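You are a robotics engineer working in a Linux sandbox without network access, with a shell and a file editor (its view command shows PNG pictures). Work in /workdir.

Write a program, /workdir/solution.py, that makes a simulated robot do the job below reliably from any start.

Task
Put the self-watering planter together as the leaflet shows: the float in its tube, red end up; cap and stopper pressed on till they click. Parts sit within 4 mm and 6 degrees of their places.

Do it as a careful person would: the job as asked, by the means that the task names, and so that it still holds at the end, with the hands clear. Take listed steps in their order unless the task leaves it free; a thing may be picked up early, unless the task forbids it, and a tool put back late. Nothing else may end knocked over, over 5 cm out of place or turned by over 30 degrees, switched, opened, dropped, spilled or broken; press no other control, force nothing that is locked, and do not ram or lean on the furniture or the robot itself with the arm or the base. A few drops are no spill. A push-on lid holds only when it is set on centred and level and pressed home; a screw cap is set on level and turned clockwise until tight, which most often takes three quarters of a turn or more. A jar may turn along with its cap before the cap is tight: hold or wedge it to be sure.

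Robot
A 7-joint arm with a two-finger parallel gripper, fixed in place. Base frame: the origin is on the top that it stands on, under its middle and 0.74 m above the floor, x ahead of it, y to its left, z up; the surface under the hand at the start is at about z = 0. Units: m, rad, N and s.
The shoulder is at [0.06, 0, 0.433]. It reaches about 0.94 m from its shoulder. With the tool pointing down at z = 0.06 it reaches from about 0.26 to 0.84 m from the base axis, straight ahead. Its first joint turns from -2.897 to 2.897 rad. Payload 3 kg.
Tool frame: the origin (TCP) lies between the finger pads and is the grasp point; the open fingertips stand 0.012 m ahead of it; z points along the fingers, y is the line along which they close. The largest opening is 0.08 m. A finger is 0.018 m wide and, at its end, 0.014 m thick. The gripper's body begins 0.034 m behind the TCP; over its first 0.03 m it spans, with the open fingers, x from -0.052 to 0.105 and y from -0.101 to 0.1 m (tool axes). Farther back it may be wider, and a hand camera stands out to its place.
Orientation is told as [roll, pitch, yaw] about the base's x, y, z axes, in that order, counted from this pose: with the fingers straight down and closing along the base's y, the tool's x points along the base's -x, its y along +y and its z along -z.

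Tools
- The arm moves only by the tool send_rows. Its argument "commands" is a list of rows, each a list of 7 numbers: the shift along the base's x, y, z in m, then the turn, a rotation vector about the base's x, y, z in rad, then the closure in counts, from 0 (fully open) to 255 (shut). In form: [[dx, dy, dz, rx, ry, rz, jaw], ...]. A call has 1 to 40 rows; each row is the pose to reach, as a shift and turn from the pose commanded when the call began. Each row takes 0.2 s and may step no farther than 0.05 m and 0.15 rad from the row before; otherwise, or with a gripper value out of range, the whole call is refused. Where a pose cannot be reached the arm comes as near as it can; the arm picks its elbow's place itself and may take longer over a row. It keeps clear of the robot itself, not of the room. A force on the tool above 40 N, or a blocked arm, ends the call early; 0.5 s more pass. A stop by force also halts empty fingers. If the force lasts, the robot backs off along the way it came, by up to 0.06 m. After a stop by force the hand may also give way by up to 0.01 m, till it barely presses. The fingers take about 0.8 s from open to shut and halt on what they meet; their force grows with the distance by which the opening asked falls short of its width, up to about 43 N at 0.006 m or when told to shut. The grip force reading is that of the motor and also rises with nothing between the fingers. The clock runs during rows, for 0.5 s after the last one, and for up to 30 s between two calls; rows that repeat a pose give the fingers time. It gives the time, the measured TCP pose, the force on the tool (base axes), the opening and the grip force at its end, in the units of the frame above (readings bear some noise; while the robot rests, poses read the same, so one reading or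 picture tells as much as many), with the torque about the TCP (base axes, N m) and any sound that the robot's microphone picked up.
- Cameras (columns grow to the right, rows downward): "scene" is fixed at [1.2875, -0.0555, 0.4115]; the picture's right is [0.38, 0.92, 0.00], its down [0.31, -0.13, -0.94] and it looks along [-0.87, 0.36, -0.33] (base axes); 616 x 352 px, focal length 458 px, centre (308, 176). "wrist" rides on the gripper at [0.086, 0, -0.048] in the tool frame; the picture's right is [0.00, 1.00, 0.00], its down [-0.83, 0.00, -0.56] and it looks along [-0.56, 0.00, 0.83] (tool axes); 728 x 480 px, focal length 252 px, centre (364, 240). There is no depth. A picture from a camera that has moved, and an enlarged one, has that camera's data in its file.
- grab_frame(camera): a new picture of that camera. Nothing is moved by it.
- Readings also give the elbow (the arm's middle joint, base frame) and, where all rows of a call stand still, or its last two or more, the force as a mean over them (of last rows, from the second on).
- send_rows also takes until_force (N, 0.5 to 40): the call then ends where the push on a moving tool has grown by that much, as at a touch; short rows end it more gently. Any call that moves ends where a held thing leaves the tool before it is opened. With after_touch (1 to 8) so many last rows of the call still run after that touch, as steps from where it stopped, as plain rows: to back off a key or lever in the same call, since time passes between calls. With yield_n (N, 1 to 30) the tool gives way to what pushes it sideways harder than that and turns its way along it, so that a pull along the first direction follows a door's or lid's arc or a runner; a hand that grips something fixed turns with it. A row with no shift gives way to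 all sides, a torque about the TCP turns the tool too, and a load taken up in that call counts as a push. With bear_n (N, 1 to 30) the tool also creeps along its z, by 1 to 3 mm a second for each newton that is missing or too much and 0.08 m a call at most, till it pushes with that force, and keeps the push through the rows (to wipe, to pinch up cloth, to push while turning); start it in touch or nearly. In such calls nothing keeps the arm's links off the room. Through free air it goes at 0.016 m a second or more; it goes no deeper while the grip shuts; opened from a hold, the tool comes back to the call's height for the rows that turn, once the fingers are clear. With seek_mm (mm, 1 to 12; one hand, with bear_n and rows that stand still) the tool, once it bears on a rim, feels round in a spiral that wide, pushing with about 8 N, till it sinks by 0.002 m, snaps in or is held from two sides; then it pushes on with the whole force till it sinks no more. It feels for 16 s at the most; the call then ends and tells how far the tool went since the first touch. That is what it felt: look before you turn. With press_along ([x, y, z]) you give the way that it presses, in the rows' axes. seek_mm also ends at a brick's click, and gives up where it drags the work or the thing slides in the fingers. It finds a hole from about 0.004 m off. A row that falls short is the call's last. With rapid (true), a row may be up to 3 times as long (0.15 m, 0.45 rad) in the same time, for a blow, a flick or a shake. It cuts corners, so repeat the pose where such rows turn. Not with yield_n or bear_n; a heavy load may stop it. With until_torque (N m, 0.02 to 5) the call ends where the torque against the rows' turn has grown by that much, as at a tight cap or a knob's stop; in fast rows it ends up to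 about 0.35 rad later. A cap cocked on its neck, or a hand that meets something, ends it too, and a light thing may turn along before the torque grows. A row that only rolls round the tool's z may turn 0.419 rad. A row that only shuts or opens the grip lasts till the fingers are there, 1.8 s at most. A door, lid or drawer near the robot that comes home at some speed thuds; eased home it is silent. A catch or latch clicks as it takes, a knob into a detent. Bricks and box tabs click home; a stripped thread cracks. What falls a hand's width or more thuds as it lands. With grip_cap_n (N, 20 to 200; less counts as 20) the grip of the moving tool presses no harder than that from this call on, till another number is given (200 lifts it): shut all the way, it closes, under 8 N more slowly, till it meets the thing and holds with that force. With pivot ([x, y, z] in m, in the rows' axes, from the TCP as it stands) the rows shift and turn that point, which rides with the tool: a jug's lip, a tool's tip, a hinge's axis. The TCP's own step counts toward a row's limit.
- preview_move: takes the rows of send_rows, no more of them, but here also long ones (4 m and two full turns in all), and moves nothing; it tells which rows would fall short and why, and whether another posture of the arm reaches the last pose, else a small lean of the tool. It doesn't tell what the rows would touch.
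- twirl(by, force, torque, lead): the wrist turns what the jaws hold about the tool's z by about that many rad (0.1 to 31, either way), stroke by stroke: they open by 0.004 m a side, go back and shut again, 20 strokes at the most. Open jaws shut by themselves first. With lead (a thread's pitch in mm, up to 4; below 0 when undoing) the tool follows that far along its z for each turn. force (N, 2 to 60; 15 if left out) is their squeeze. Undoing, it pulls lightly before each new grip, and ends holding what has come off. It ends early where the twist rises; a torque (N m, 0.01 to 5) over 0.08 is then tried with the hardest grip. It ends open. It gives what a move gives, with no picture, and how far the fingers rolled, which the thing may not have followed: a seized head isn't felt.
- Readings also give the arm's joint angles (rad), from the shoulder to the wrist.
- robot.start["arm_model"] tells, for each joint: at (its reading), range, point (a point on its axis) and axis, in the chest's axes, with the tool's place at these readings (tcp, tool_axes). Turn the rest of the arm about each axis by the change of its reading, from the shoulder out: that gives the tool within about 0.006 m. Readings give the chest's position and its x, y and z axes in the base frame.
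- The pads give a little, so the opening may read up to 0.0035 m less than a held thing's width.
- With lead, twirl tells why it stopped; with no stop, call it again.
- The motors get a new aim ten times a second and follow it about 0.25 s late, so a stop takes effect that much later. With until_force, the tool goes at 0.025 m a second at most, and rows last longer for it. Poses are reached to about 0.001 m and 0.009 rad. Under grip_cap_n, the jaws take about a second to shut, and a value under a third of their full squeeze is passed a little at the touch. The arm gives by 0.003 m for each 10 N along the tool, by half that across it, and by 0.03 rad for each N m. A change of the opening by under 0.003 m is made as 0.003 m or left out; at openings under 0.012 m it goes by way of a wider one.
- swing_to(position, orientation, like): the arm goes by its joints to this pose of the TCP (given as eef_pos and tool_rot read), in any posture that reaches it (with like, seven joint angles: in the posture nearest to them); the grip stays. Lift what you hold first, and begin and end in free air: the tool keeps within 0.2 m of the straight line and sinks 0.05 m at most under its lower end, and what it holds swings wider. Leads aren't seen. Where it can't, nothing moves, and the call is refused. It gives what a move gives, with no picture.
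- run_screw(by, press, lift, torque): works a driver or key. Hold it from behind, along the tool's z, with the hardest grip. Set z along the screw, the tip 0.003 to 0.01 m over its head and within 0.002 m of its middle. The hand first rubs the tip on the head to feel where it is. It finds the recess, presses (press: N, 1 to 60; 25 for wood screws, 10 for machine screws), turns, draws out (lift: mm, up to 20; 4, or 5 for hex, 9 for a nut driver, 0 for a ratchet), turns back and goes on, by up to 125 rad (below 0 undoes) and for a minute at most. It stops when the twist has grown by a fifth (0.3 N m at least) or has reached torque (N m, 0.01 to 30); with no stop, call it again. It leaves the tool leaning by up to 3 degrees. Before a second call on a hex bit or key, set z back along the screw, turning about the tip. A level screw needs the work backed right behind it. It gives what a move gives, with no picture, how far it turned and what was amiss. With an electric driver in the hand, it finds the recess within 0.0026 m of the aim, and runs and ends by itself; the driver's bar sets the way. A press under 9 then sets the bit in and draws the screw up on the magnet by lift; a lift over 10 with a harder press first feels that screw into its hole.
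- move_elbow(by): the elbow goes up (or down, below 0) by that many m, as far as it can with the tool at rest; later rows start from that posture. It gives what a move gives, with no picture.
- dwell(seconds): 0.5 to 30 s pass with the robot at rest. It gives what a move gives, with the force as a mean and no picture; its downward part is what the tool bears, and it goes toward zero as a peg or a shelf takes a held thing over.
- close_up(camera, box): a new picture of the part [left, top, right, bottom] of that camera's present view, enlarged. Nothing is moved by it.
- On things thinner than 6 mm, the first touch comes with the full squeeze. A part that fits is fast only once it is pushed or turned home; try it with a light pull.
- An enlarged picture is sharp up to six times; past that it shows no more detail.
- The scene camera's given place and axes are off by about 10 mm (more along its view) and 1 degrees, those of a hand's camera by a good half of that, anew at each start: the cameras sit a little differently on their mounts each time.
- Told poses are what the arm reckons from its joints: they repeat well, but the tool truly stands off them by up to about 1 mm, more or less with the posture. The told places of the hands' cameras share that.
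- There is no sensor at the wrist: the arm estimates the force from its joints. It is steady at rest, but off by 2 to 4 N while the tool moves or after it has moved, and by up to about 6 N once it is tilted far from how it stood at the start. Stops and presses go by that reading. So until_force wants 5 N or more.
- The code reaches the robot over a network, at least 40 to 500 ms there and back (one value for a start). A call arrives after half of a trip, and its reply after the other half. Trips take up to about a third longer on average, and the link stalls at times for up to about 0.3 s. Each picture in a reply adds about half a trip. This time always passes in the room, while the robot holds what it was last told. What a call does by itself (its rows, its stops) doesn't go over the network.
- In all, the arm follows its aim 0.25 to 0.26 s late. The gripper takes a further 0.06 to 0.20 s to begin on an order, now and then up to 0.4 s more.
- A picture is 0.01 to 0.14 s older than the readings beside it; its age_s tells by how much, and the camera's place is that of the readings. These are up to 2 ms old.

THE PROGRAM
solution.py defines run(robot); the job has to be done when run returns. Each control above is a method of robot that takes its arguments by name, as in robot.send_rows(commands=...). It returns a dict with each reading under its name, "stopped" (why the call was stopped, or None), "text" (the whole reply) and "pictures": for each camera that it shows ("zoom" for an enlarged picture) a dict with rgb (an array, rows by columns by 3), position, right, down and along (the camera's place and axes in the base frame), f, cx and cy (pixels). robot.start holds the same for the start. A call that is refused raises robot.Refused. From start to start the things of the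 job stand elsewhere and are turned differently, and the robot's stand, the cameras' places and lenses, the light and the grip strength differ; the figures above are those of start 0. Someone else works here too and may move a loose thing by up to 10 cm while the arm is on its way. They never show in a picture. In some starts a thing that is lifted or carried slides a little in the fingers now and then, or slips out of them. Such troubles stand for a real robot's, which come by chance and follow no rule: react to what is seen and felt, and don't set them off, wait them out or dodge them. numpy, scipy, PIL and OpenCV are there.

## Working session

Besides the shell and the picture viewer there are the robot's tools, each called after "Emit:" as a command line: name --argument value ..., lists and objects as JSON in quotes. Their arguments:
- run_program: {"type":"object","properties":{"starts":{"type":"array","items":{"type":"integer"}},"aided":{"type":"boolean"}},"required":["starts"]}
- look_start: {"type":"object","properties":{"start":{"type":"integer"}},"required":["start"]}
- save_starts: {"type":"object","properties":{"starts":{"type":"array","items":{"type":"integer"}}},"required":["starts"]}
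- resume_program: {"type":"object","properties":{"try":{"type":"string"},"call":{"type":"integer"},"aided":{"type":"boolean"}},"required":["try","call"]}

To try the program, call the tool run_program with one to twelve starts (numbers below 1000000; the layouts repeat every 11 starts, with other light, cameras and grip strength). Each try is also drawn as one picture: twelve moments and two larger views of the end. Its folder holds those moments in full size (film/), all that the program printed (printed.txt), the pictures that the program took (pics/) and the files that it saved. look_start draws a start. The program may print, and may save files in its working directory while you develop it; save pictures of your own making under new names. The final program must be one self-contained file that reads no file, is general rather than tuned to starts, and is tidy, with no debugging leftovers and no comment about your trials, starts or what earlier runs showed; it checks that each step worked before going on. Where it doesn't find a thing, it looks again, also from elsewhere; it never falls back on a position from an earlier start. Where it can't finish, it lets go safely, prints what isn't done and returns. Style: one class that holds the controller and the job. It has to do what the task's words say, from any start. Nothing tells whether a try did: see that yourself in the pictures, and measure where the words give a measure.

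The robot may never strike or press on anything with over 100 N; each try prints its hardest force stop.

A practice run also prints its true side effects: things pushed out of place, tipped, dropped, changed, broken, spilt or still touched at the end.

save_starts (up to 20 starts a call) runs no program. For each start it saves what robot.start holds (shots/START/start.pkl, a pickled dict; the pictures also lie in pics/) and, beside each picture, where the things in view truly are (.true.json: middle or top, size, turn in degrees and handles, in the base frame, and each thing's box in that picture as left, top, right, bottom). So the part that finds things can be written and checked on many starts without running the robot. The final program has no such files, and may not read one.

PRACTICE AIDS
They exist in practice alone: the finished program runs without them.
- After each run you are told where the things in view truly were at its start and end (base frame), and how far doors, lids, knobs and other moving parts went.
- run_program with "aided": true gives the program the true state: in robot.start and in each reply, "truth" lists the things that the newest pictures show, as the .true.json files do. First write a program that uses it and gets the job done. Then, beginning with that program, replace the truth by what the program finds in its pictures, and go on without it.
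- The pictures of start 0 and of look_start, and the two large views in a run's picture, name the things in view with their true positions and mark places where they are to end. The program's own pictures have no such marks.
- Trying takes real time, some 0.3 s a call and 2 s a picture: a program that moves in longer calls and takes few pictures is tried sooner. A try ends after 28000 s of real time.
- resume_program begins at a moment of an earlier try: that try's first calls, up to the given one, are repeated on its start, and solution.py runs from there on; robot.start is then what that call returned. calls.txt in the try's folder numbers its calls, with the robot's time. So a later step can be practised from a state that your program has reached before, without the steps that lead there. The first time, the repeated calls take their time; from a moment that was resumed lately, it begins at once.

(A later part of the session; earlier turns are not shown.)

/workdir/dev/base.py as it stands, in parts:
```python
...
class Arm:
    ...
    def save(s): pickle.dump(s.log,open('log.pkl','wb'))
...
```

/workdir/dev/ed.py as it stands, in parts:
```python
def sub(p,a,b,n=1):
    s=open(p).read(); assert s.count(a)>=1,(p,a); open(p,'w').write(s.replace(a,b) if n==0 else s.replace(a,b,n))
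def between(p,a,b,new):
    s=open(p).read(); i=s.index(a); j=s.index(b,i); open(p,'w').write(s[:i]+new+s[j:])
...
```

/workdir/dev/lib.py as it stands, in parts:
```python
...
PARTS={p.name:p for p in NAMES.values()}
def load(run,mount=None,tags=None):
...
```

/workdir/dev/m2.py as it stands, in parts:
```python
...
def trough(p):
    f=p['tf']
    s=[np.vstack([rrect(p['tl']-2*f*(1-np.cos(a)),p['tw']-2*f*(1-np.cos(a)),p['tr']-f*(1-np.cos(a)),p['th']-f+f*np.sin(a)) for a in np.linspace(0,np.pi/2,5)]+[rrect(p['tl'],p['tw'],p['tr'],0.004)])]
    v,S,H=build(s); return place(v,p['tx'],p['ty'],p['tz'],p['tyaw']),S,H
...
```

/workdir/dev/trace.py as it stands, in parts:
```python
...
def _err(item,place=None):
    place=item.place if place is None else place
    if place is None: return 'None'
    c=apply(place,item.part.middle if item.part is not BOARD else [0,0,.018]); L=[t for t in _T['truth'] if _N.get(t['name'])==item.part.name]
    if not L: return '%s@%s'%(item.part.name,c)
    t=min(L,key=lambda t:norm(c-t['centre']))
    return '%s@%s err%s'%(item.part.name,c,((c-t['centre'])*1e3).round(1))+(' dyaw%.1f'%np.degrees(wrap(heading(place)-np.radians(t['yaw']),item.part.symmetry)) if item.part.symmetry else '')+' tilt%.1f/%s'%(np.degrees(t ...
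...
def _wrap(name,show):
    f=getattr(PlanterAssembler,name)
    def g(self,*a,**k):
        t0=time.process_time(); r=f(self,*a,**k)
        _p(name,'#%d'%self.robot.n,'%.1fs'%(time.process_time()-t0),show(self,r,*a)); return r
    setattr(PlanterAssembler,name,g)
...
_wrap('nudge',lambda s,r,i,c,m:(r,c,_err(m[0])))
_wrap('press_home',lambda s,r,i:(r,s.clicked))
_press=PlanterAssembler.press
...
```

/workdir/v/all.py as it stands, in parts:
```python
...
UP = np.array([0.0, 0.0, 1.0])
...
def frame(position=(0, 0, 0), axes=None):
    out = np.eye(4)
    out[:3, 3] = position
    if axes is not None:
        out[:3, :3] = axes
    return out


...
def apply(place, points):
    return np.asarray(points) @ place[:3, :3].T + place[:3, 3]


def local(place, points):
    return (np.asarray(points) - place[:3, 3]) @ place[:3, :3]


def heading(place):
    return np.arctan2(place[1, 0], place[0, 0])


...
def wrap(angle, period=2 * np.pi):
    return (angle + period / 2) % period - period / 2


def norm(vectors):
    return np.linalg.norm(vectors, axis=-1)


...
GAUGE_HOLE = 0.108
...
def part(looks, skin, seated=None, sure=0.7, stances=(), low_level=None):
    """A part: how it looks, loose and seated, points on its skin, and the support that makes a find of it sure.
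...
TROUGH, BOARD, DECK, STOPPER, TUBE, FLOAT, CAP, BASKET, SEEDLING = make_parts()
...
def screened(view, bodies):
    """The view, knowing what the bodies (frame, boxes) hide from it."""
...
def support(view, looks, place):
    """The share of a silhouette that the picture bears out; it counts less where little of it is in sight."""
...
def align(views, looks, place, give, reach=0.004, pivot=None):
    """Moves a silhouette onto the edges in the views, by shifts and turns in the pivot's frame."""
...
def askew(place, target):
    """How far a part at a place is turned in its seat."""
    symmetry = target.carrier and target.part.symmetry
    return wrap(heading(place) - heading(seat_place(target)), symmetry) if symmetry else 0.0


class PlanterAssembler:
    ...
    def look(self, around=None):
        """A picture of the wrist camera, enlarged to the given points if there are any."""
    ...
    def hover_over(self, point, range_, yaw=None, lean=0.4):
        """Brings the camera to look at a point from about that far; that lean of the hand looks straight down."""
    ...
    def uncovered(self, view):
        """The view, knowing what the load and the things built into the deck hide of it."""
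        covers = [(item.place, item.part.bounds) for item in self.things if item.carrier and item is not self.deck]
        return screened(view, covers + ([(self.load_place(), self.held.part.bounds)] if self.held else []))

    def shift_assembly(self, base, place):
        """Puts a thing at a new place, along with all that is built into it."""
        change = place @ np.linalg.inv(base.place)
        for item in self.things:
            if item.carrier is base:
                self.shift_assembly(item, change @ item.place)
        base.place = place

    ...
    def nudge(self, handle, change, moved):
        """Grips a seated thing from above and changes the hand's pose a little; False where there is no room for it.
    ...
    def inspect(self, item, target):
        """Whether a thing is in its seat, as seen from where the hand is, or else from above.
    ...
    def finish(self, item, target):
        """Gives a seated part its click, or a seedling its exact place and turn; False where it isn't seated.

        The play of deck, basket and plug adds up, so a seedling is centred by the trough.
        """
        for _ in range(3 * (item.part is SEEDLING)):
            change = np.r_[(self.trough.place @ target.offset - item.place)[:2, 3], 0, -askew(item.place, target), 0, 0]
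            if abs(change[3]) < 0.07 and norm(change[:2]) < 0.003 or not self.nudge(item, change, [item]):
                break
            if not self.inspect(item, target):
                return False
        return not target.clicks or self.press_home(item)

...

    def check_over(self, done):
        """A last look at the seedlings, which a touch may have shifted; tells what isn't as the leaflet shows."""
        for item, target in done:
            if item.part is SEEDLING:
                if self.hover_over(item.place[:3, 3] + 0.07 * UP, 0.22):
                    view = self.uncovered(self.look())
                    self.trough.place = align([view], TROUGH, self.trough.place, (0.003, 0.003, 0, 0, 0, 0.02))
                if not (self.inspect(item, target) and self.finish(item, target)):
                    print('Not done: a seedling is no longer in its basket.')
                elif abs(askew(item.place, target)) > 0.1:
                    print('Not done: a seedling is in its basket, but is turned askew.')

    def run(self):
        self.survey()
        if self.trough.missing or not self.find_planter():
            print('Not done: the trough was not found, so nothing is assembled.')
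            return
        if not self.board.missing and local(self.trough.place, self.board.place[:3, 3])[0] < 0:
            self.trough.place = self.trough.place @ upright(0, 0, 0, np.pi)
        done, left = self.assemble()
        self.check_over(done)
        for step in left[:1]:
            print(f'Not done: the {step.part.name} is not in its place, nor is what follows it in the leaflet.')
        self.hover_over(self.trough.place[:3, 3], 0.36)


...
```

```bash
cd /workdir/dev; cat > t50.py <<'E'
from lib import *
import re
for run in sys.argv[1:]:
  for d in sorted(glob.glob(f'/workdir/runs/{run}*')):
    L=pickle.load(open(d+'/log.pkl','rb'))
    steps=[(int(a),b[:3]) for a,b in re.findall(r'STEP #(\d+) (\w+)',open(d+'/trace.txt').read())]
    out=[];last=None
    for e in L:
        n=int(e['tag'][1:]); T=e['truth']
        tr=[t for t in T if t['name']=='planter trough']; dk=[t for t in T if t['name']=='planter deck']
        if not tr or not dk or abs(dk[0]['centre'][2]-.07)>.003: continue
        now=tuple(np.round(np.r_[tr[0]['centre'][:2],dk[0]['centre'][:2]]*1e3).astype(int))+(tr[0]['yaw'],dk[0]['yaw'])
        if now!=last:
            st=[b for a,b in steps if a<n][-1]
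            out.append('%s#%d T(%d,%d,%d) D(%+d,%+d,%d)'%(st,n,now[0],now[1],now[4],now[2]-now[0],now[3]-now[1],(now[5]-now[4]+90)%180-90))
        last=now
    print(d[-3:],' | '.join(out))
E
python3 t50.py 074 076; python3 - <<'E'
import pickle
L=pickle.load(open('/workdir/runs/076_start290/log.pkl','rb'))
for t in L[-1]['truth']: print(t)
E
```

```text
264 dec#63 T(444,282,2) D(+0,+0,0) | sto#104 T(444,282,2) D(-1,+0,0) | tub#121 T(444,282,2) D(+0,+0,0)
265 dec#54 T(312,268,1) D(+0,+0,0) | sto#74 T(312,268,1) D(+0,+1,0)
266 dec#48 T(423,297,-3) D(+0,-1,0) | bas#166 T(423,297,-3) D(-1,-1,0)
267 dec#49 T(427,294,4) D(+0,+0,0) | sto#70 T(427,294,4) D(+0,+1,0) | cap#132 T(427,294,4) D(+0,+0,-1)
268 dec#51 T(403,262,11) D(+0,-1,0) | sto#71 T(403,262,11) D(-1,-1,0) | cap#133 T(403,262,11) D(+0,-1,0)
269 dec#52 T(408,297,3) D(+1,+1,0) | sto#76 T(408,297,3) D(+0,+1,0) | tub#102 T(408,297,3) D(+0,+0,0) | flo#123 T(408,297,3) D(-1,+0,0)
270 dec#54 T(305,300,-11) D(+0,+1,0) | sto#75 T(305,300,-11) D(+1,+1,0) | tub#92 T(305,300,-11) D(+1,+0,0)
271 dec#39 T(305,265,-13) D(-1,-1,0) | sto#59 T(305,265,-13) D(-1,+0,0)
272 dec#71 T(16,448,28) D(+1,+0,0) | sto#92 T(16,448,28) D(+0,+0,0)
273 dec#48 T(408,262,8) D(+1,+2,0) | sto#68 T(408,262,8) D(+2,+1,0) | tub#88 T(408,262,8) D(+1,+1,0)
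274 dec#48 T(427,263,-5) D(+1,+1,0) | sto#68 T(428,263,-5) D(+1,+1,0) | tub#85 T(428,263,-5) D(+0,+0,0) | cap#120 T(428,263,-5) D(+1,+0,0)
276 dec#48 T(312,268,1) D(+0,-1,0) | tub#87 T(312,268,1) D(+1,-1,0)
283 dec#77 T(16,448,28) D(-1,+0,0) | sto#97 T(16,448,28) D(+0,+1,0)
286 dec#49 T(444,282,2) D(+0,-1,-1) | sto#91 T(444,282,2) D(+1,-1,0)
287 dec#44 T(312,268,1) D(+1,+0,0) | sto#64 T(312,268,1) D(+1,-1,0)
288 dec#48 T(423,297,-3) D(+1,+0,0) | sto#71 T(423,297,-3) D(+1,+1,0)
289 dec#48 T(427,294,4) D(+0,-1,0) | sto#69 T(427,294,4) D(-1,-1,0)
290 dec#93 T(403,262,11) D(+0,+0,-1) | sto#115 T(403,262,11) D(+1,+0,-1) | tub#160 T(403,262,11) D(+1,-1,-1) | cap#201 T(403,262,11) D(+2,-1,0)
291 dec#50 T(408,297,3) D(+1,+0,0) | sto#71 T(409,297,3) D(+1,+0,0) | tub#91 T(409,297,3) D(+0,+0,0) | cap#132 T(409,297,3) D(+1,+0,0)
292 dec#54 T(305,300,-11) D(-1,+0,0) | sto#74 T(305,300,-11) D(-1,-1,0) | tub#91 T(305,300,-11) D(+0,-1,0) | see#199 T(305,300,-11) D(-1,+1,0)
293 dec#51 T(305,265,-13) D(+0,+1,0) | sto#74 T(305,265,-13) D(+0,+0,0) | tub#91 T(305,265,-13) D(+1,+0,0) | flo#108 T(305,265,-13) D(+1,-1,0) | cap#126 T(305,265,-13) D(+1,+0,0)
294 dec#108 T(16,448,28) D(-1,+0,0) | sto#142 T(16,448,28) D(+0,+0,0)
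295 dec#51 T(408,262,8) D(+1,+0,0) | sto#71 T(408,262,8) D(+0,+1,0) | cap#132 T(408,262,8) D(+1,+2,1)
{'name': 'planter trough', 'centre': [0.403, 0.262, 0.035], 'size': [0.27, 0.1, 0.07], 'yaw': 11.0, 'tilt': 0, 'foot_top_z': [0.0, 0.07]}
{'name': 'planter deck', 'centre': [0.405, 0.261, 0.07], 'size': [0.256, 0.086, 0.024], 'yaw': 11.0, 'tilt': 0, 'foot_top_z': [0.058, 0.082]}
{'name': 'gauge tube', 'centre': [0.511, 0.281, 0.062], 'size': [0.031, 0.029, 0.104], 'yaw': 2.0, 'tilt': 0, 'foot_top_z': [0.01, 0.114]}
{'name': 'gauge float', 'centre': [0.512, 0.279, 0.058], 'size': [0.014, 0.014, 0.088], 'yaw': 4.0, 'tilt': 0, 'foot_top_z': [0.014, 0.102]}
{'name': 'net basket', 'centre': [0.46, 0.271, 0.051], 'size': [0.058, 0.058, 0.046], 'yaw': -72.0, 'tilt': 0, 'foot_top_z': [0.028, 0.074]}
{'name': 'seedling plug', 'centre': [0.46, 0.27, 0.079], 'size': [0.037, 0.068, 0.095], 'yaw': 12.0, 'tilt': 0, 'foot_top_z': [0.032, 0.127]}
{'name': 'net basket', 'centre': [0.349, 0.251, 0.051], 'size': [0.058, 0.058, 0.046], 'yaw': -4.0, 'tilt': 0, 'foot_top_z': [0.028, 0.074]}
{'name': 'seedling plug', 'centre': [0.348, 0.251, 0.079], 'size': [0.037, 0.068, 0.095], 'yaw': 10.0, 'tilt': 0, 'foot_top_z': [0.032, 0.127]}
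{'name': 'filler stopper', 'centre': [0.405, 0.261, 0.084], 'size': [0.031, 0.031, 0.024], 'yaw': -2.0, 'tilt': 0, 'foot_top_z': [0.072, 0.096]}
{'name': 'gauge cap', 'centre': [0.511, 0.281, 0.111], 'size': [0.03, 0.03, 0.014], 'yaw': 11.0, 'tilt': 0, 'foot_top_z': [0.104, 0.118]}
{'name': 'yellow t-shirt', 'centre': [0.526, 0.508, 0.032], 'corners': [[0.475, 0.407, 0.004], [0.644, 0.555, 0.008], [0.57, 0.607, 0.002], [0.427, 0.437, 0.004]], 'top_z': 0.111, 'own_corners': [[0.531, 0.429, 0.001], [0.522, 0.501, 0.001], [0.624, 0.557, 0.001], [0.449, 0.453, 0.001]], 'lies_open': 0.2, 'neck': [0.548, 0.592, 0.005]}
{'name': 'seedling board', 'centre': [0.735, 0.28, 0.018], 'size': [0.27, 0.16, 0.035], 'yaw': 0.0, 'tilt': 0, 'foot_top_z': [0.0, 0.035]}
{'name': 'planter leaflet', 'centre': [0.112, 0.524, 0.133], 'size': [0.42, 0.193, 0.265], 'yaw': -2.0, 'tilt': 0, 'foot_top_z': [0.0, 0.265]}
```

```bash
cd /workdir/dev; cat lib.py; grep -n "check_over\|hover" /workdir/runs/076_start287/trace.txt | tail; tail -30 /workdir/runs/076_start287/trace.txt | cut -c1-170
```

```text
import pickle,glob,sys,time,os,json
src=''.join(open(f).read() for f in sorted(glob.glob('/workdir/src/*.py')))
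exec(compile(src,'/workdir/v/all.py','exec'),globals()); open('/workdir/v/all.py','w').write(src)
np.set_printoptions(precision=3,suppress=True,linewidth=170)
NAMES={'planter trough':TROUGH,'planter deck':DECK,'filler stopper':STOPPER,'gauge tube':TUBE,'gauge float':FLOAT,'gauge cap':CAP,'net basket':BASKET,'seedling plug':SEEDLING,'seedling board':BOARD}
PARTS={p.name:p for p in NAMES.values()}
def load(run,mount=None,tags=None):
    L=pickle.load(open(glob.glob(f'/workdir/runs/{run}*/log.pkl')[0],'rb')); out={}; gains=None
    for e in L:
        p=e['pics'].get('zoom') or e['pics'].get('wrist')
        if p is None or 'scene' in e['pics']: continue
        if gains is None and 'gains' not in e: gains=colour_cast(p['rgb'])
        if tags and e['tag'] not in tags: continue
        if isinstance(p['rgb'],bytes): p['rgb']=cv2.imdecode(np.frombuffer(p['rgb'],'u1'),1)
        T=frame(e['pos'],Rotation.from_euler('xyz',e['rot']).as_matrix()@FINGERS_DOWN)
        v=screened(make_view(p,e.get('gains',gains),e['mount'] if mount is None else mount),[(T,finger_boxes(e['gap'])),(np.eye(4),[MOUNTING_PLATE,POLE])]); v.truth=e['truth']; v.tool=T; v.gap=e['gap']; v.e=e
        tag=e['tag']
        while tag in out: tag+="'"
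        out[tag]=v
    return out
def true_places(v,part):
    return [upright(t['centre'][0],t['centre'][1],t['foot_top_z'][0],np.radians(t['yaw'])) for t in v.truth if NAMES.get(t['name']) is part]
def draw(v,items,im=None):
    im=np.ascontiguousarray(np.clip(v.rgb,0,255).astype('u1')) if im is None else im
    for part,place in items:
        for u in project(v,outline(v,part,place).points): cv2.circle(im,tuple(np.round(u*16).astype(int).tolist()),int(10*v.grain),(255,0,255),-1,cv2.LINE_AA,4)
    return im
def fit(i,w=728,h=480):
    s=min(w/i.shape[1],h/i.shape[0]); i=cv2.resize(i,None,fx=s,fy=s,interpolation=cv2.INTER_AREA)[:h,:w]; o=np.zeros((h,w,3),'u1'); o[:i.shape[0],:i.shape[1]]=i; return o
def sheet(ims,cols,scale=1,out='/workdir/v/a.png'):
    ims=[fit(i,int(728*scale),int(480*scale)) for i in ims]
    while len(ims)%cols: ims.append(ims[0]*0)
    cv2.imwrite(out,np.vstack([np.hstack(ims[i:i+cols]) for i in range(0,len(ims),cols)])[:,:,::-1])
def raw_pics(run):
    out={}
    for f in sorted(glob.glob(f'/workdir/runs/{run}*/pics/*.png')):
        j=json.load(open(f[:-3]+'json')); j['rgb']=cv2.imread(f)[:,:,::-1].copy(); out[os.path.basename(f)[:-4]]=j
    return out
   #177 t499 send_ [0.737 0.315 0.07 ] [0.78 0.   0.  ] gap 0.0334 G32 F [0.3, -3.2, 0.9] q [ 0.5  1.2 -0.1  1.2  0.1  0.8 -0.4]    
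      off [0.0, -0.1, 0.0, 0.0, 0.0, 0.0]
   #178 t500 send_ [0.736 0.315 0.087] [0.78 0.   0.  ] gap 0.0334 G31 F [-0.7, -1.6, -1.4] q [ 0.5  1.1 -0.1  1.2  0.1  0.8 -0.4]    
      off [-0.5, -0.1, -0.3, 2.9, 2.0, 0.0]
pick #178 43.7s (True, 'seedling', '')
low_way #178 1.0s [[0.74, 0.32, 0.11, 0.78], [0.73, 0.17, 0.11, 0.78], [0.31, 0.12, 0.11, 0.8]]
   #180 t512 send_ [0.306 0.153 0.147] [0.79 0.   0.  ] gap 0.0334 G32 F [1.0, -3.1, -1.3] q [ 0.7  0.1 -0.   3.   0.3  0.  -0.5]    
      off [0.4, 0.3, 0.4, -6.9, -0.2, 2.0]
   #181 t515 send_ [0.256 0.268 0.16 ] [ 0.8 -0.   0. ] gap 0.0334 G31 F [0.8, -1.5, -0.5] q [ 1.2  0.1 -0.2  2.9  0.2  0.1  0. ]    
      off [-0.4, 0.3, -0.5, 0.7, -2.0, 2.0]
sight_load #182 0.4s ('seedling@[0.255 0.268 0.148] err[-0.7  0.   0.6] dyaw0.0 tilt0.5/0', np.float64(0.52))
sight_planter #182 0.1s (np.True_, 'deck@[0.312 0.268 0.071] err[-1.   0.6  0.9] dyaw-0.1 tilt0.0/0')
   #183 t518 send_ [0.256 0.266 0.139] [ 0.8   0.01 -0.  ] gap 0.0334 G31 F [0.3, -1.2, -0.2] q [ 1.1  0.2 -0.1  2.9  0.2  0.1 -0. ] 15   
      off [-0.1, -0.6, 0.2, 4.2, -0.3, -4.0]
   #184 t523 send_ [0.257 0.267 0.093] [ 0.8   0.01 -0.  ] gap 0.0334 G31 F [0.6, -1.0, 0.5] q [ 0.9  0.4  0.1  2.8  0.3 -0.1 -0.1] 6  row 21: touch 
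lower #184 0.0s (True, 'seedling', array([0.3, 0. , 0.5]), 0, array([ 0.8 ,  0.01, -0.  ]))
   #185 t524 send_ [0.257 0.267 0.093] [ 0.8   0.01 -0.  ] gap 0.0544 G0 F [0.3, -1.3, 0.7] q [ 0.9  0.4  0.1  2.8  0.3 -0.1 -0.1]    
      off [0.0, 0.0, -0.1, 0.0, 0.0, 0.0]
   #186 t526 send_ [0.257 0.267 0.158] [ 0.8   0.01 -0.  ] gap 0.0544 G0 F [-1.2, -1.5, -1.8] q [ 1.2  0.1 -0.2  2.9  0.2  0.1  0. ]    
      off [0.1, 0.1, 0.2, 0.0, 0.0, 0.0]
insert #186 3.7s (True, 'seedling')
inspect #187 0.1s (True, 'seedling@[0.255 0.266 0.08 ] err[-2.  -0.7  1.2] dyaw-0.6 tilt0.0/0', array([-0.9, -0.4,  0. ]))
   #189 t529 send_ [0.41  0.31  0.244] [0.78 0.4  0.  ] gap 0.0544 G0 F [-0.7, -0.4, 0.9] q [ 1.1  0.3 -0.4  2.2  0.1  1.1 -0.1]    
      off [-0.4, -0.7, -0.5, -3.4, -1.0, 5.0]
inspect #191 0.1s (True, 'seedling@[0.367 0.269 0.08 ] err[-0.9  0.4  1.2] dyaw-0.4 tilt0.0/0', array([-0.8,  1. ,  0.1]))
   #193 t532 send_ [0.299 0.31  0.245] [0.78 0.4  0.  ] gap 0.0544 G0 F [0.5, -1.1, 0.4] q [ 1.2  0.1 -0.3  2.5  0.1  1.   0.1]    
      off [0.1, 0.5, 0.1, -4.4, 1.0, 0.0]
inspect #195 0.1s (True, 'seedling@[0.256 0.268 0.08 ] err[-1.1  0.6  1.2] dyaw-0.3 tilt0.0/0', array([-0. ,  1. ,  0.1]))
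   #197 t535 send_ [0.366 0.298 0.282] [ 0.52  0.4  -0.  ] gap 0.0544 G0 F [-2.1, -1.6, -0.7] q [ 1.1  0.1 -0.3  2.3  0.1  1.1  0.1]    
      off [0.5, -0.3, -0.0, -0.6, -2.0, -4.0]
```

```bash
cd /workdir/dev; cat > t51.py <<'E'
from lib import *
R=[]
for run in sys.argv[1:]:
  for d in sorted(glob.glob(f'/workdir/runs/{run}*')):
    L=pickle.load(open(d+'/log.pkl','rb'))
    tops=[e for e in L if e['pos'][2]>0.2 and not e['held']][-4:]
    tags=[tops[0]['tag'],tops[-1]['tag']]
    V=load(os.path.basename(d),tags=tags); row=[]
    for tag,v in V.items():
        P=v.e['places']; tr,dk=P[0][1],P[1][1]
        v=screened(v,[(p,PARTS[n].bounds) for n,p in P[2:] if n!='board'])
        t=align([v],TROUGH,tr,(0.003,0.003,0,0,0,0.02)); k=align([v],DECK.seated,dk,(0.003,0.003,0,0,0,0.02))
        rel=np.linalg.inv(t)@k; row.append([rel[0,3]*1e3,rel[1,3]*1e3,wrap(heading(rel),np.pi)*108])
    T=v.truth; a=[x for x in T if x['name']=='planter trough'];b=[x for x in T if x['name']=='planter deck']
    if not a or not b or len(row)<2: continue
    true=t[:3,:3].T@(np.array(b[0]['centre'])-a[0]['centre'])*1e3
    R.append(np.r_[row[0],row[1],true[:2]]); print(d[-3:],R[-1].round(1))
R=np.array(R); np.save('/tmp/R.npy',R)
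print('between views',(R[:,:3]-R[:,3:6]).mean(0),(R[:,:3]-R[:,3:6]).std(0))
for m in (R[:,:2],R[:,3:5],(R[:,:2]+R[:,3:5])/2): print('vs truth',(m-R[:,6:]).mean(0),(m-R[:,6:]).std(0))
print('truth',R[:,6:].std(0))
E
python3 t51.py 070 073 074 076
```

```text
242 [-311.2   24.    42.7    0.6   -1.2    0.4   -0.    -1. ]
243 [-303.5   34.    43.6    1.3   -0.7   -0.1    1.    -0. ]
244 [ 0.4 -2.4  0.2 -0.2  0.1 -0.1  0.1 -1. ]
245 [-316.    -6.9  -41.8   -0.4    1.4    0.9   -0.9    1.1]
246 [-0.8  0.3 -0.2 -0.5  0.8  0.3  0.   0. ]
247 [-310.1  -19.4   24.5   -1.    -1.     0.2   -1.1   -0.9]
248 [ 3.   0.4 -0.8  0.3  0.8 -0.9 -0.2  1. ]
249 [291.1  56.2  37.5   1.3   1.   -0.9   0.8   1.2]
250 [-333.  -108.6   70.7    0.7   -0.1   -0.4    1.4    0.4]
251 [-334.2   60.8  -32.2   -0.4    0.5    0.1    0.1    1. ]
252 [ 345.8   26.7   19.9 -433.4  -12.3   20.5 -434.4  -12.1]
253 [-311.4   27.2   41.6    0.9   -0.4    0.2    1.    -0. ]
254 [-303.2   34.3   43.1    1.2   -0.3    0.2    1.    -0. ]
255 [-1.  -0.5 -0.6  0.1 -0.6 -0.3  0.  -1. ]
256 [-316.4   -7.4  -41.3    0.4    0.8    0.2    1.    -0.1]
257 [-316.5   68.     7.     1.2   -0.6    0.2    0.8   -1.2]
258 [-0.  -0.8  0.3  1.  -0.6  0.3  0.9 -1.1]
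259 [283.1  78.2  50.9   1.4  -0.1  -0.3   1.2  -0.8]
260 [-305.9 -112.2   37.9   -0.3   -0.4   -0.5   -0.8   -1.2]
261 [-286.4  -81.2   69.4    1.6   -0.2    0.1    0.9   -0.5]
262 [-1.1  1.1  0.4 -0.9 -0.1 -0.2 -1.1 -0.8]
263 [346.1  29.2  20.    1.1  -0.5  -0.2   1.    0.1]
264 [ 0.1  0.1 -0.3  0.2  0.2  0.6  0.   0. ]
265 [-0.9  0.4  0.  -0.1  0.7  0.2  0.   1. ]
266 [-0.6 -0.3 -1.2 -0.5 -0.5 -1.  -1.  -1. ]
267 [ 0.6  0.7 -1.2  0.3  0.5 -0.1  0.   0. ]
268 [-0.6 -0.3  0.3 -0.2 -0.   0.9 -0.2 -1. ]
269 [-0.6  0.  -0.6 -0.7  0.6  0.3 -1.   0. ]
270 [ 1.1  0.8 -0.8  1.4  0.4 -0.9  1.   0.2]
271 [-0.4 -0.2 -0.8 -0.  -0.6 -1.  -1.  -0.2]
272 [ 0.2  0.3 -0.3  0.6 -0.2  0.4  0.   0. ]
273 [ 0.9 -0.  -0.2  1.2  0.2  0.6  1.1  0.8]
274 [ 1.2  0.  -0.8  1.2 -0.1  0.1  1.   0.1]
276 [ 0.7 -0.5 -0.7  0.7  0.4 -0.   1.  -1. ]
283 [-0.2  0.5  0.   0.3  0.3 -0.2  0.5  0.9]
286 [ 0.4 -0.8 -0.6  1.2 -0.8  0.5  1.  -1. ]
287 [ 1.  -1.1 -0.1  1.4 -1.   0.3  1.  -1. ]
288 [ 1.1  1.5 -0.7  1.1  1.1  0.   0.9  1.1]
289 [-0.9 -0.   0.4 -0.5 -0.2  0.  -1.1 -0.9]
290 [ 0.9 -1.  -0.2  1.2 -0.4  1.   1.8 -1.3]
291 [ 1.1 -0.1  0.   0.9 -0.1  0.3  1.  -0.1]
292 [-1.1  0.9 -1.  -0.3  0.6 -1.2 -1.2  0.8]
293 [ 0.9 -0.  -0.6  0.1 -0.3 -1.1  1.   0.2]
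294 [ 0.1  0.2 -0.3  0.5 -0.4  0.2  0.   0. ]
295 [ 1.1  0.8 -0.5  1.   0.9  0.7  1.3  1.8]
between views [-45.824   2.568   8.048] [209.277  34.879  23.755]
vs truth [-45.665   2.675] [209.383  34.809]
vs truth [0.159 0.107] [0.427 0.556]
vs truth [-22.753   1.391] [104.745  17.374]
truth [64.084  1.933]
```

View /workdir/start0/pics/000_scene.png

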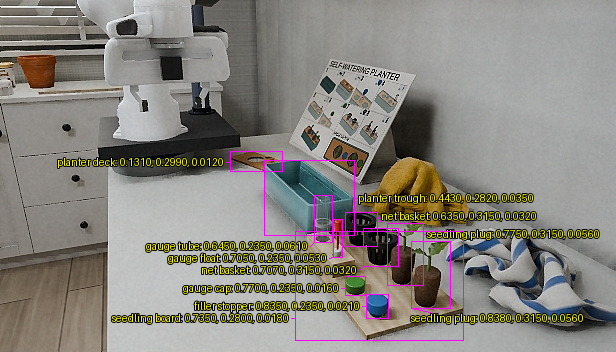

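```bash
cd /workdir; ls runs/076_start290 | head -30; ls runs/076_start290/film
```

```text
calls.txt
film
film.png
log.pkl
pics
printed.txt
solution.py
state_115.pkl
state_160.pkl
state_177.pkl
state_201.pkl
state_218.pkl
state_235.pkl
state_276.pkl
state_31.pkl
state_93.pkl
trace.txt
00_0s.png
01_19s.png
02_58s.png
03_87s.png
04_124s.png
05_163s.png
06_224s.png
07_284s.png
08_357s.png
09_457s.png
10_648s.png
11_775s.png
```

```bash
cd /workdir/dev; cat > t52.py <<'E'
from lib import *
R=[]
for run in sys.argv[1:]:
  for d in sorted(glob.glob(f'/workdir/runs/{run}*')):
    L=pickle.load(open(d+'/log.pkl','rb'))
    n0=[e for e in L if e['pos'][2]>0.2 and not e['held']][-4:]
    V=load(os.path.basename(d),tags=[e['tag'] for e in n0]); done=[]
    for tag,v in V.items():
        P=v.e['places']; tr,dk=P[0][1],P[1][1]
        if norm(dk[:2,3]-tr[:2,3])>.01: continue
        ss=[p for n,p in P if n=='seedling']
        s=min(ss,key=lambda p:norm(p[:2,3]-v.eye[:2,3]))
        if any(norm(s[:2,3]-q)<.02 for q in done) or norm(s[:2,3]-v.eye[:2,3])>.08: continue
        done.append(s[:2,3])
        u=screened(v,[(p,PARTS[n].bounds) for n,p in P[2:] if n!='board'])
        t=align([u],TROUGH,tr,(0.003,0.003,0,0,0,0.02))
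        f=align([v],SEEDLING.seated,s,(0.002,0.002,0.0005,0,0,0.1),0.003)
        T=v.truth; a=[x for x in T if x['name']=='planter trough']; b=min([x for x in T if x['name']=='seedling plug'],key=lambda x:norm(x['centre'][:2]-s[:2,3]))
        if not a: continue
        true=t[:3,:3].T@(np.array(b['centre'])-a[0]['centre'])*1e3; est=local(t,f[:3,3])*1e3; x=56*np.sign(est[0])
        e=est[:2]-true[:2]; cam=local(t,v.eye[:3,3])*1e3-est
        R.append(np.r_[est[0]-x,est[1],true[0]-x,true[1],e,cam[:2],b['tilt'],f[:3,1]@t[:3,1]]); print(d[-3:],R[-1].round(1))
R=np.array(R); print(R.mean(0),R.std(0))
for sg in (1,-1): print(sg,R[R[:,-1]*sg>0].mean(0),R[R[:,-1]*sg>0].std(0))
E
python3 t52.py 074 076
```

```text
264 [-0.8  0.4 -1.  -0.8  0.2  1.2  1.4 -3.5  0.   1. ]
264 [ 0.2  0.5 -1.  -0.6  1.2  1.1  0.8 -4.1  0.  -1. ]
265 [-1.9 -0.3 -1.  -0.1 -0.9 -0.3 -0.1 -6.9  0.   1. ]
265 [-0.6 -1.  -1.  -0.9  0.5 -0.1 -2.3 -5.1  0.  -1. ]
266 [-0.9 -0.7 -0.9 -1.5 -0.   0.8  6.9  0.6  0.  -1. ]
266 [-1.6  0.2 -2.  -1.   0.4  1.2  8.1  1.3  0.   1. ]
267 [ 1.3  1.3  1.2  1.   0.1  0.4  9.1 -0.8  0.  -1. ]
267 [ 1.4  0.7  1.9 -0.7 -0.4  1.4  9.5 -0.8  0.   1. ]
268 [-0.4  0.7 -1.1 -0.2  0.7  0.8 -0.5  1.8  0.  -1. ]
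268 [ 0.7  0.8  0.1 -0.   0.6  0.8 -1.6  2.1  0.  -1. ]
269 [-1.  -0.4 -1.  -1.1  0.   0.7 -1.7  7.4  0.  -1. ]
269 [-0.6  1.1 -1.1 -0.2  0.5  1.3 -2.6  6.9  0.  -1. ]
270 [ 0.7  1.6  0.9  0.7 -0.2  1.  -1.3 -0.3  0.   1. ]
270 [ 1.7  0.3  1.1 -0.2  0.6  0.5 -1.3  3.   0.  -1. ]
271 [-0.2  0.5 -0.5 -1.   0.2  1.5  1.6 -4.4  0.   1. ]
271 [-0.9  0.1 -1.3 -0.3  0.4  0.4  0.  -2.7  0.   1. ]
272 [-1.1  2.  -0.1  0.8 -1.   1.2  3.9  0.6  0.   1. ]
272 [ 0.8  0.3  0.5  0.1  0.3  0.3 -2.5 -4.7  0.  -1. ]
273 [ 1.1 -0.5  1.6 -0.7 -0.5  0.2  5.9  0.3  0.  -1. ]
273 [ 0.4  0.2  1.4 -0.1 -1.   0.3  7.2  1.5  0.  -1. ]
274 [ 1.5 -0.9  1.2 -0.9  0.3 -0.1 -5.4 -1.2  0.  -1. ]
274 [-0.1 -0.3 -0.1 -0.5  0.1  0.3 -1.7  0.6  0.  -1. ]
276 [-1.4 -1.6 -1.  -2.4 -0.4  0.8  3.3 -0.4  0.   1. ]
276 [ 2.1 -1.9  2.9 -2.6 -0.8  0.7  1.7 -1.4  0.   1. ]
283 [ 0.   1.6 -0.1  0.9  0.1  0.7 -3.4 -2.6  0.  -1. ]
283 [ 1.8  0.8  0.5  0.1  1.3  0.7 -2.3  3.1  0.  -1. ]
286 [-0.  -0.8 -0.  -2.   0.   1.1  5.  -3.2  0.  -1. ]
286 [ 0.2 -0.3 -0.1 -1.4  0.3  1.1  5.5 -2.5  0.  -1. ]
287 [ 0.2 -1.   0.   0.1  0.2 -1.1 -3.9 -8.5  0.  -1. ]
287 [ 1.1 -0.5  1.  -0.3  0.2 -0.2 -3.  -6.7  0.  -1. ]
288 [ 0.9  1.4  1.1 -0.3 -0.2  1.7  1.6  4.8  0.  -1. ]
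288 [ 1.   1.8  0.9  1.3  0.1  0.5  1.1  3.5  0.  -1. ]
289 [ 0.1  1.7  0.1  0.4 -0.   1.3 -0.1  0.8  0.  -1. ]
289 [ 2.4 -1.   1.7 -2.5  0.7  1.5 -1.9  0.6  0.  -1. ]
290 [ 2.3 -1.5  1.5 -2.8  0.8  1.3 -1.1  3.1  0.  -1. ]
290 [ 0.1  0.5 -0.1 -1.2  0.2  1.7  1.3  2.7  0.   1. ]
291 [ 2.   1.1  2.1  0.6 -0.1  0.5  4.2  1.7  0.   1. ]
291 [-0.3  0.7 -1.1  0.1  0.7  0.6  6.1  1.2  0.  -1. ]
292 [-0.9  0.2 -0.7 -1.7 -0.2  1.9  3.8 -0.2  0.   1. ]
292 [-0.8  0.2 -2.1  0.2  1.3 -0.1  2.8 -1.3  0.  -1. ]
293 [ 0.1 -0.9 -0.2 -1.9  0.4  1.  -3.3 -0.1  0.  -1. ]
293 [-0.2  0.2  0.9 -0.8 -1.1  0.9 -4.3 -0.2  0.   1. ]
294 [-0.6  1.1 -0.5  0.2 -0.   0.9  2.2 -6.6  0.   1. ]
294 [ 0.5  0.6 -0.4 -0.1  0.9  0.7 -6.1 -2.7  0.   1. ]
295 [ 2.1  0.7  1.7  0.2  0.4  0.5  0.4  3.4  0.  -1. ]
295 [-0.3  2.1 -0.3  2.  -0.   0.1  1.3  3.2  0.   1. ]
[ 0.266  0.251  0.125 -0.48   0.141  0.731  0.967 -0.359  0.    -0.261] [1.09  0.975 1.133 1.033 0.555 0.593 3.843 3.477 0.    0.965]
1 [-0.177  0.441 -0.007 -0.485 -0.17   0.926  1.792 -1.205  0.     1.   ] [1.159 1.017 1.285 1.134 0.53  0.546 3.7   2.84  0.    0.   ]
-1 [ 0.527  0.139  0.203 -0.477  0.323  0.616  0.483  0.138  0.    -1.   ] [0.955 0.932 1.026 0.969 0.484 0.59  3.844 3.712 0.    0.   ]
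```

```bash
cd /workdir; sed -n 266,284p src/d_job.py; cat dev/ed.py; cat mk.sh
```

```text
    def holds(self, item):
        """The ways to take a thing, each with a cost."""
        kind, found = item.part, []
        obstacles, others = (self.obstacles(without, item.place[:3, 3]) for without in ([], [item]))
        for hold in grips(kind, item.place, self.ground(apply(item.place, kind.middle))):
            effort = self.strain(hold.pose)
            for spare in (0.018, 0.009) if effort < 1 else ():
                opening = min(hold.span + spare, 0.08)
                room, way = self.approaches(hold.pose, self.bodies(opening), obstacles)
                if room > 0.001:
                    room = clearance(hold.pose, self.bodies(opening), others, 0.012)
                    cost = (hold.cost + 3 * effort ** 2 + 30 * (0.018 - spare) + 0.012 / (room + 0.001)
                            + 0.1 * abs(hold.pose[3] - self.pose[3]) + 1.5 * among(hold.pose, self.fumbles))
                    found.append(SimpleNamespace(**{**vars(hold), 'cost': cost}, opening=opening, way=way, release=None,
                                                 hover=shifted(hold.pose, 0.055 * way)))
                    if room > 0.008:
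                        break
        return found

def sub(p,a,b,n=1):
    s=open(p).read(); assert s.count(a)>=1,(p,a); open(p,'w').write(s.replace(a,b) if n==0 else s.replace(a,b,n))
def between(p,a,b,new):
    s=open(p).read(); i=s.index(a); j=s.index(b,i); open(p,'w').write(s[:i]+new+s[j:])
A,B,C,D=('/workdir/src/a_geometry.py','/workdir/src/b_parts.py','/workdir/src/c_vision.py','/workdir/src/d_job.py'); T='/workdir/dev/trace.py'
#!/bin/sh
cd /workdir
if [ "$1" = final ]; then cat src/*.py > solution.py; else cat src/*.py dev/trace.py > solution.py; fi
python3 -m py_compile solution.py && wc -l solution.py
```

```bash
cd /workdir; python3 - <<'E'
exec(open('dev/ed.py').read())
between(D,"    def check_over(self, done):","    def run(self):",'''    def look_down_on(self, item):
        """A picture from straight over a seated thing, in which the trough is measured anew; None if there is none."""
        if not self.hover_over(item.place[:3, 3] + item.part.bounds[0].sum(0) * 0.75 * UP, 0.22):
            return None
        view = self.look()
        self.trough.place = align([self.uncovered(view)], TROUGH, self.trough.place, (0.003, 0.003, 0, 0, 0, 0.02))
        return view

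    def centre_gauge(self):
        """The play of deck, tube and float adds up, so the gauge is taken by its cap and centred by the trough."""
        for _ in range(3):
            view = self.look_down_on(self.cap)
            if view is None:
                return
            place = align([view], CAP, self.cap.place, (0.002, 0.002, 0, 0, 0, 0), 0.003)
            shift = (apply(self.trough.place, [GAUGE_HOLE, 0, 0]) - place[:3, 3])[:2]
            if support(view, CAP, place) < 0.6 or not 0.0015 < norm(shift) < 0.005:
                return
            self.shift_assembly(self.tube, frame(place[:3, 3] - self.cap.place[:3, 3]) @ self.tube.place)
            if not self.nudge(self.cap, np.r_[shift, 0, 0, 0, 0], [self.tube, self.cap, self.float]):
                return

    def check_over(self, done):
        """A last look at gauge and seedlings, which a touch may have shifted; tells what isn't as the leaflet shows."""
        if self.cap.carrier:
            self.centre_gauge()
        for item, target in done:
            if item.part is SEEDLING:
                self.look_down_on(item)
                if not (self.inspect(item, target) and self.finish(item, target)):
                    print('Not done: a seedling is no longer in its basket.')
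                elif abs(askew(item.place, target)) > 0.1:
                    print('Not done: a seedling is in its basket, but is turned askew.')

''')
sub(D,"norm(change[:2]) < 0.003 or not self.nudge","norm(change[:2]) < 0.0026 or not self.nudge")
sub(T,"_wrap('press_home'","_wrap('look_down_on',lambda s,r,i:(r is not None,_err(s.trough),'cap rel',r is not None and i is s.cap and [(local(s.trough.place,f[:3,3])*1e3-[108,0,104]).round(1).tolist()+[round(support(r,CAP,f),2)] for f in [align([r],CAP,s.cap.place,(0.002,0.002,0,0,0,0),0.003)]]))\n_wrap('press_home'")
E
./mk.sh; awk 'length>120' src/*.py
```

```text
2361 solution.py
```

Emit:
run_program --starts '[296,297,298,299,300,301]' --aided true

```text
start 296: the program ran to its end; ended at 578 s after 211 calls; force stops 0; side effects: none; picture: runs/077_start296/film.png
truly, at the start (base frame, m): planter trough middle [0.427, 0.263, 0.035], turned -5.0 degrees; planter deck middle [0.08, 0.261, 0.012], turned 7.0 degrees; gauge tube middle [0.645, 0.235, 0.061], turned 0.0 degrees; gauge float middle [0.705, 0.235, 0.053], turned 0.0 degrees; net basket middle [0.635, 0.315, 0.032], turned 0.0 degrees; seedling plug middle [0.775, 0.315, 0.056], turned 0.0 degrees; net basket middle [0.707, 0.315, 0.032], turned 0.0 degrees; seedling plug middle [0.838, 0.315, 0.056], turned 0.0 degrees; filler stopper middle [0.835, 0.235, 0.021], turned 0.0 degrees; gauge cap middle [0.77, 0.235, 0.016], turned 0.0 degrees; seedling board middle [0.735, 0.28, 0.018], turned 0.0 degrees
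truly, at the end (base frame, m): planter trough middle [0.427, 0.263, 0.035], turned -5.0 degrees; planter deck middle [0.429, 0.263, 0.07], turned -5.0 degrees; gauge tube middle [0.537, 0.255, 0.062], turned 4.0 degrees; gauge float middle [0.537, 0.253, 0.058], turned 3.0 degrees; net basket middle [0.484, 0.259, 0.051], turned -58.0 degrees; seedling plug middle [0.485, 0.258, 0.079], turned -5.0 degrees; net basket middle [0.373, 0.268, 0.051], turned -19.0 degrees; seedling plug middle [0.373, 0.267, 0.079], turned -5.0 degrees; filler stopper middle [0.429, 0.263, 0.084], turned 19.0 degrees; gauge cap middle [0.537, 0.255, 0.111], turned 4.0 degrees; yellow t-shirt middle [0.526, 0.508, 0.032], its own corners (two of the hem, then the upper outer ends) [[0.53, 0.429, 0.001], [0.522, 0.501, 0.001], [0.624, 0.557, 0.001], [0.449, 0.453, 0.001]], the middle of its top edge [0.548, 0.592, 0.005], 20% lying open; seedling board middle [0.735, 0.28, 0.018], turned 0.0 degrees

start 297: the program ran to its end; ended at 599 s after 217 calls; force stops 0; side effects: none; picture: runs/077_start297/film.png
truly, at the start (base frame, m): planter trough middle [0.444, 0.282, 0.035], turned 2.0 degrees; planter deck middle [0.131, 0.299, 0.012], turned 24.0 degrees; gauge tube middle [0.645, 0.235, 0.061], turned 0.0 degrees; gauge float middle [0.705, 0.235, 0.053], turned 0.0 degrees; net basket middle [0.635, 0.315, 0.032], turned 0.0 degrees; seedling plug middle [0.775, 0.315, 0.056], turned 0.0 degrees; net basket middle [0.707, 0.315, 0.032], turned 0.0 degrees; seedling plug middle [0.838, 0.315, 0.056], turned 0.0 degrees; filler stopper middle [0.835, 0.235, 0.021], turned 0.0 degrees; gauge cap middle [0.77, 0.235, 0.016], turned 0.0 degrees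; seedling board middle [0.735, 0.28, 0.018], turned 0.0 degrees
truly, at the end (base frame, m): planter trough middle [0.444, 0.282, 0.035], turned 2.0 degrees; planter deck middle [0.443, 0.282, 0.07], turned 1.0 degrees; gauge tube middle [0.552, 0.286, 0.062], turned 1.0 degrees; gauge float middle [0.553, 0.286, 0.058], turned 2.0 degrees; net basket middle [0.5, 0.284, 0.051], turned -29.0 degrees; seedling plug middle [0.501, 0.284, 0.079], turned 1.0 degrees; net basket middle [0.387, 0.281, 0.051], turned -13.0 degrees; seedling plug middle [0.388, 0.28, 0.079], turned 2.0 degrees; filler stopper middle [0.443, 0.282, 0.084], turned -13.0 degrees; gauge cap middle [0.552, 0.286, 0.111], turned 9.0 degrees; yellow t-shirt middle [0.526, 0.508, 0.032], its own corners (two of the hem, then the upper outer ends) [[0.531, 0.429, 0.001], [0.522, 0.501, 0.001], [0.624, 0.557, 0.001], [0.449, 0.453, 0.001]], the middle of its top edge [0.548, 0.592, 0.005], 20% lying open; seedling board middle [0.735, 0.28, 0.018], turned 0.0 degrees

start 298: the program ran to its end; ended at 667 s after 256 calls; force stops 0; side effects: none; picture: runs/077_start298/film.png
truly, at the start (base frame, m): planter trough middle [0.312, 0.268, 0.035], turned 1.0 degrees; planter deck middle [0.007, 0.296, 0.012], turned 24.0 degrees; gauge tube middle [0.545, 0.235, 0.061], turned 0.0 degrees; gauge float middle [0.605, 0.235, 0.053], turned 0.0 degrees; net basket middle [0.535, 0.315, 0.032], turned 0.0 degrees; seedling plug middle [0.675, 0.315, 0.056], turned 0.0 degrees; net basket middle [0.607, 0.315, 0.032], turned 0.0 degrees; seedling plug middle [0.738, 0.315, 0.056], turned 0.0 degrees; filler stopper middle [0.735, 0.235, 0.021], turned 0.0 degrees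; gauge cap middle [0.67, 0.235, 0.016], turned 0.0 degrees
truly, at the end (base frame, m): planter trough middle [0.312, 0.268, 0.035], turned 1.0 degrees; planter deck middle [0.312, 0.267, 0.07], turned 1.0 degrees; gauge tube middle [0.42, 0.271, 0.062], turned -4.0 degrees; gauge float middle [0.419, 0.271, 0.058], turned 2.0 degrees; net basket middle [0.368, 0.269, 0.051], turned 1.0 degrees; seedling plug middle [0.367, 0.269, 0.079], turned 2.0 degrees; net basket middle [0.256, 0.267, 0.051], turned 8.0 degrees; seedling plug middle [0.256, 0.266, 0.079], turned 0.0 degrees; filler stopper middle [0.312, 0.267, 0.084], turned 1.0 degrees; gauge cap middle [0.42, 0.271, 0.111], turned 2.0 degrees; yellow t-shirt middle [0.426, 0.508, 0.032], its own corners (two of the hem, then the upper outer ends) [[0.431, 0.429, 0.001], [0.422, 0.501, 0.001], [0.524, 0.557, 0.001], [0.349, 0.453, 0.001]], the middle of its top edge [0.448, 0.592, 0.005], 20% lying open; planter leaflet middle [0.023, 0.537, 0.133], turned 4.0 degrees

start 299: the program ran to its end; ended at 645 s after 276 calls; force stops 0; side effects: none; picture: runs/077_start299/film.png
truly, at the start (base frame, m): planter trough middle [0.423, 0.297, 0.035], turned -3.0 degrees; planter deck middle [0.12, 0.291, 0.012], turned -18.0 degrees; gauge tube middle [0.645, 0.235, 0.061], turned 0.0 degrees; gauge float middle [0.705, 0.235, 0.053], turned 0.0 degrees; net basket middle [0.635, 0.315, 0.032], turned 0.0 degrees; seedling plug middle [0.775, 0.315, 0.056], turned 0.0 degrees; net basket middle [0.707, 0.315, 0.032], turned 0.0 degrees; seedling plug middle [0.838, 0.315, 0.056], turned 0.0 degrees; filler stopper middle [0.835, 0.235, 0.021], turned 0.0 degrees; gauge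 cap middle [0.77, 0.235, 0.016], turned 0.0 degrees; yellow t-shirt middle [0.526, 0.508, 0.032], its own corners (two of the hem, then the upper outer ends) [[0.531, 0.429, 0.001], [0.522, 0.501, 0.001], [0.624, 0.557, 0.001], [0.449, 0.453, 0.001]], the middle of its top edge [0.548, 0.592, 0.005], 20% lying open; seedling board middle [0.735, 0.28, 0.018], turned 0.0 degrees; planter leaflet middle [0.165, 0.531, 0.133], turned 6.0 degrees
truly, at the end (base frame, m): planter trough middle [0.423, 0.297, 0.035], turned -3.0 degrees; planter deck middle [0.424, 0.297, 0.07], turned -3.0 degrees; gauge tube middle [0.531, 0.29, 0.062], turned -4.0 degrees; gauge float middle [0.531, 0.289, 0.058], turned -5.0 degrees; net basket middle [0.48, 0.294, 0.051], turned 3.0 degrees; seedling plug middle [0.48, 0.293, 0.079], turned -2.0 degrees; net basket middle [0.368, 0.3, 0.051], turned 19.0 degrees; seedling plug middle [0.367, 0.3, 0.079], turned -5.0 degrees; filler stopper middle [0.424, 0.297, 0.084], turned 7.0 degrees; gauge cap middle [0.531, 0.29, 0.111], turned 4.0 degrees; yellow t-shirt middle [0.526, 0.508, 0.032], its own corners (two of the hem, then the upper outer ends) [[0.531, 0.429, 0.001], [0.522, 0.501, 0.001], [0.624, 0.557, 0.001], [0.449, 0.453, 0.001]], the middle of its top edge [0.548, 0.592, 0.005], 20% lying open; seedling board middle [0.735, 0.28, 0.018], turned 0.0 degrees; planter leaflet middle [0.165, 0.531, 0.133], turned 6.0 degrees

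start 300: the program ran to its end; ended at 545 s after 230 calls; force stops 0; side effects: none; picture: runs/077_start300/film.png
truly, at the start (base frame, m): planter trough middle [0.427, 0.294, 0.035], turned 4.0 degrees; planter deck middle [0.112, 0.265, 0.012], turned -18.0 degrees; gauge tube middle [0.645, 0.235, 0.061], turned 0.0 degrees; gauge float middle [0.705, 0.235, 0.053], turned 0.0 degrees; net basket middle [0.635, 0.315, 0.032], turned 0.0 degrees; seedling plug middle [0.775, 0.315, 0.056], turned 0.0 degrees; net basket middle [0.707, 0.315, 0.032], turned 0.0 degrees; seedling plug middle [0.838, 0.315, 0.056], turned 0.0 degrees; filler stopper middle [0.835, 0.235, 0.021], turned 0.0 degrees; gauge cap middle [0.77, 0.235, 0.016], turned 0.0 degrees
truly, at the end (base frame, m): planter trough middle [0.427, 0.294, 0.035], turned 4.0 degrees; planter deck middle [0.427, 0.295, 0.07], turned 3.0 degrees; gauge tube middle [0.536, 0.301, 0.062], turned 7.0 degrees; gauge float middle [0.537, 0.3, 0.058], turned 5.0 degrees; net basket middle [0.483, 0.299, 0.051], turned -79.0 degrees; seedling plug middle [0.482, 0.299, 0.079], turned 4.0 degrees; net basket middle [0.371, 0.292, 0.051], turned -12.0 degrees; seedling plug middle [0.371, 0.291, 0.079], turned 3.0 degrees; filler stopper middle [0.427, 0.295, 0.084], turned -12.0 degrees; gauge cap middle [0.536, 0.301, 0.111], turned 6.0 degrees; yellow t-shirt middle [0.526, 0.508, 0.032], its own corners (two of the hem, then the upper outer ends) [[0.53, 0.429, 0.001], [0.522, 0.501, 0.001], [0.624, 0.557, 0.001], [0.449, 0.453, 0.001]], the middle of its top edge [0.548, 0.592, 0.005], 20% lying open; seedling board middle [0.735, 0.28, 0.018], turned 0.0 degrees; planter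 leaflet middle [0.195, 0.527, 0.133], turned -2.0 degrees
truly, parts that move: brown carton back wall turns from 90 (shut) to 0 (open) degrees: 178 at the start, 178 to 178 on the way, 178 at the end; brown carton back bottom flap turns from 90 (shut) to 0 (open) degrees: 0 at the start, 0 to 0 on the way, 0 at the end; brown carton left wall turns from 90 (shut) to 0 (open) degrees: 2 at the start, 2 to 2 on the way, 2 at the end; brown carton right bottom flap turns from 90 (shut) to 0 (open) degrees: -0 at the start, -0 to -0 on the way, -0 at the end; brown carton front bottom flap turns from 90 (shut) to 0 (open) degrees: 0 at the start, 0 to 0 on the way, 0 at the end

start 301: the program ran to its end; ended at 697 s after 311 calls; force stops 0; side effects: none; picture: runs/077_start301/film.png
truly, at the start (base frame, m): planter trough middle [0.403, 0.262, 0.035], turned 11.0 degrees; planter deck middle [0.079, 0.27, 0.012], turned 14.0 degrees; gauge tube middle [0.645, 0.235, 0.061], turned 0.0 degrees; gauge float middle [0.705, 0.235, 0.053], turned 0.0 degrees; net basket middle [0.635, 0.315, 0.032], turned 0.0 degrees; seedling plug middle [0.775, 0.315, 0.056], turned 0.0 degrees; net basket middle [0.707, 0.315, 0.032], turned 0.0 degrees; seedling plug middle [0.838, 0.315, 0.056], turned 0.0 degrees; filler stopper middle [0.835, 0.235, 0.021], turned 0.0 degrees; gauge cap middle [0.77, 0.235, 0.016], turned 0.0 degrees; seedling board middle [0.735, 0.28, 0.018], turned 0.0 degrees; yellow t-shirt middle [0.526, 0.508, 0.032], its own corners (two of the hem, then the upper outer ends) [[0.531, 0.429, 0.001], [0.522, 0.501, 0.001], [0.624, 0.557, 0.001], [0.449, 0.453, 0.001]], the middle of its top edge [0.548, 0.592, 0.005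], 20% lying open
truly, at the end (base frame, m): planter trough middle [0.403, 0.262, 0.035], turned 11.0 degrees; planter deck middle [0.402, 0.262, 0.07], turned 11.0 degrees; gauge tube middle [0.509, 0.282, 0.062], turned 3.0 degrees; gauge float middle [0.51, 0.283, 0.058], turned -1.0 degrees; net basket middle [0.458, 0.273, 0.051], turned 9.0 degrees; seedling plug middle [0.458, 0.272, 0.079], turned 11.0 degrees; net basket middle [0.348, 0.25, 0.051], turned 36.0 degrees; seedling plug middle [0.348, 0.25, 0.079], turned 11.0 degrees; filler stopper middle [0.402, 0.262, 0.084], turned -3.0 degrees; gauge cap middle [0.509, 0.282, 0.111], turned 4.0 degrees; yellow t-shirt middle [0.526, 0.508, 0.032], its own corners (two of the hem, then the upper outer ends) [[0.531, 0.429, 0.001], [0.522, 0.501, 0.001], [0.624, 0.557, 0.001], [0.449, 0.453, 0.001]], the middle of its top edge [0.548, 0.592, 0.005], 20% lying open; seedling board middle [0.735, 0.28, 0.018], turned 0.0 degrees
```

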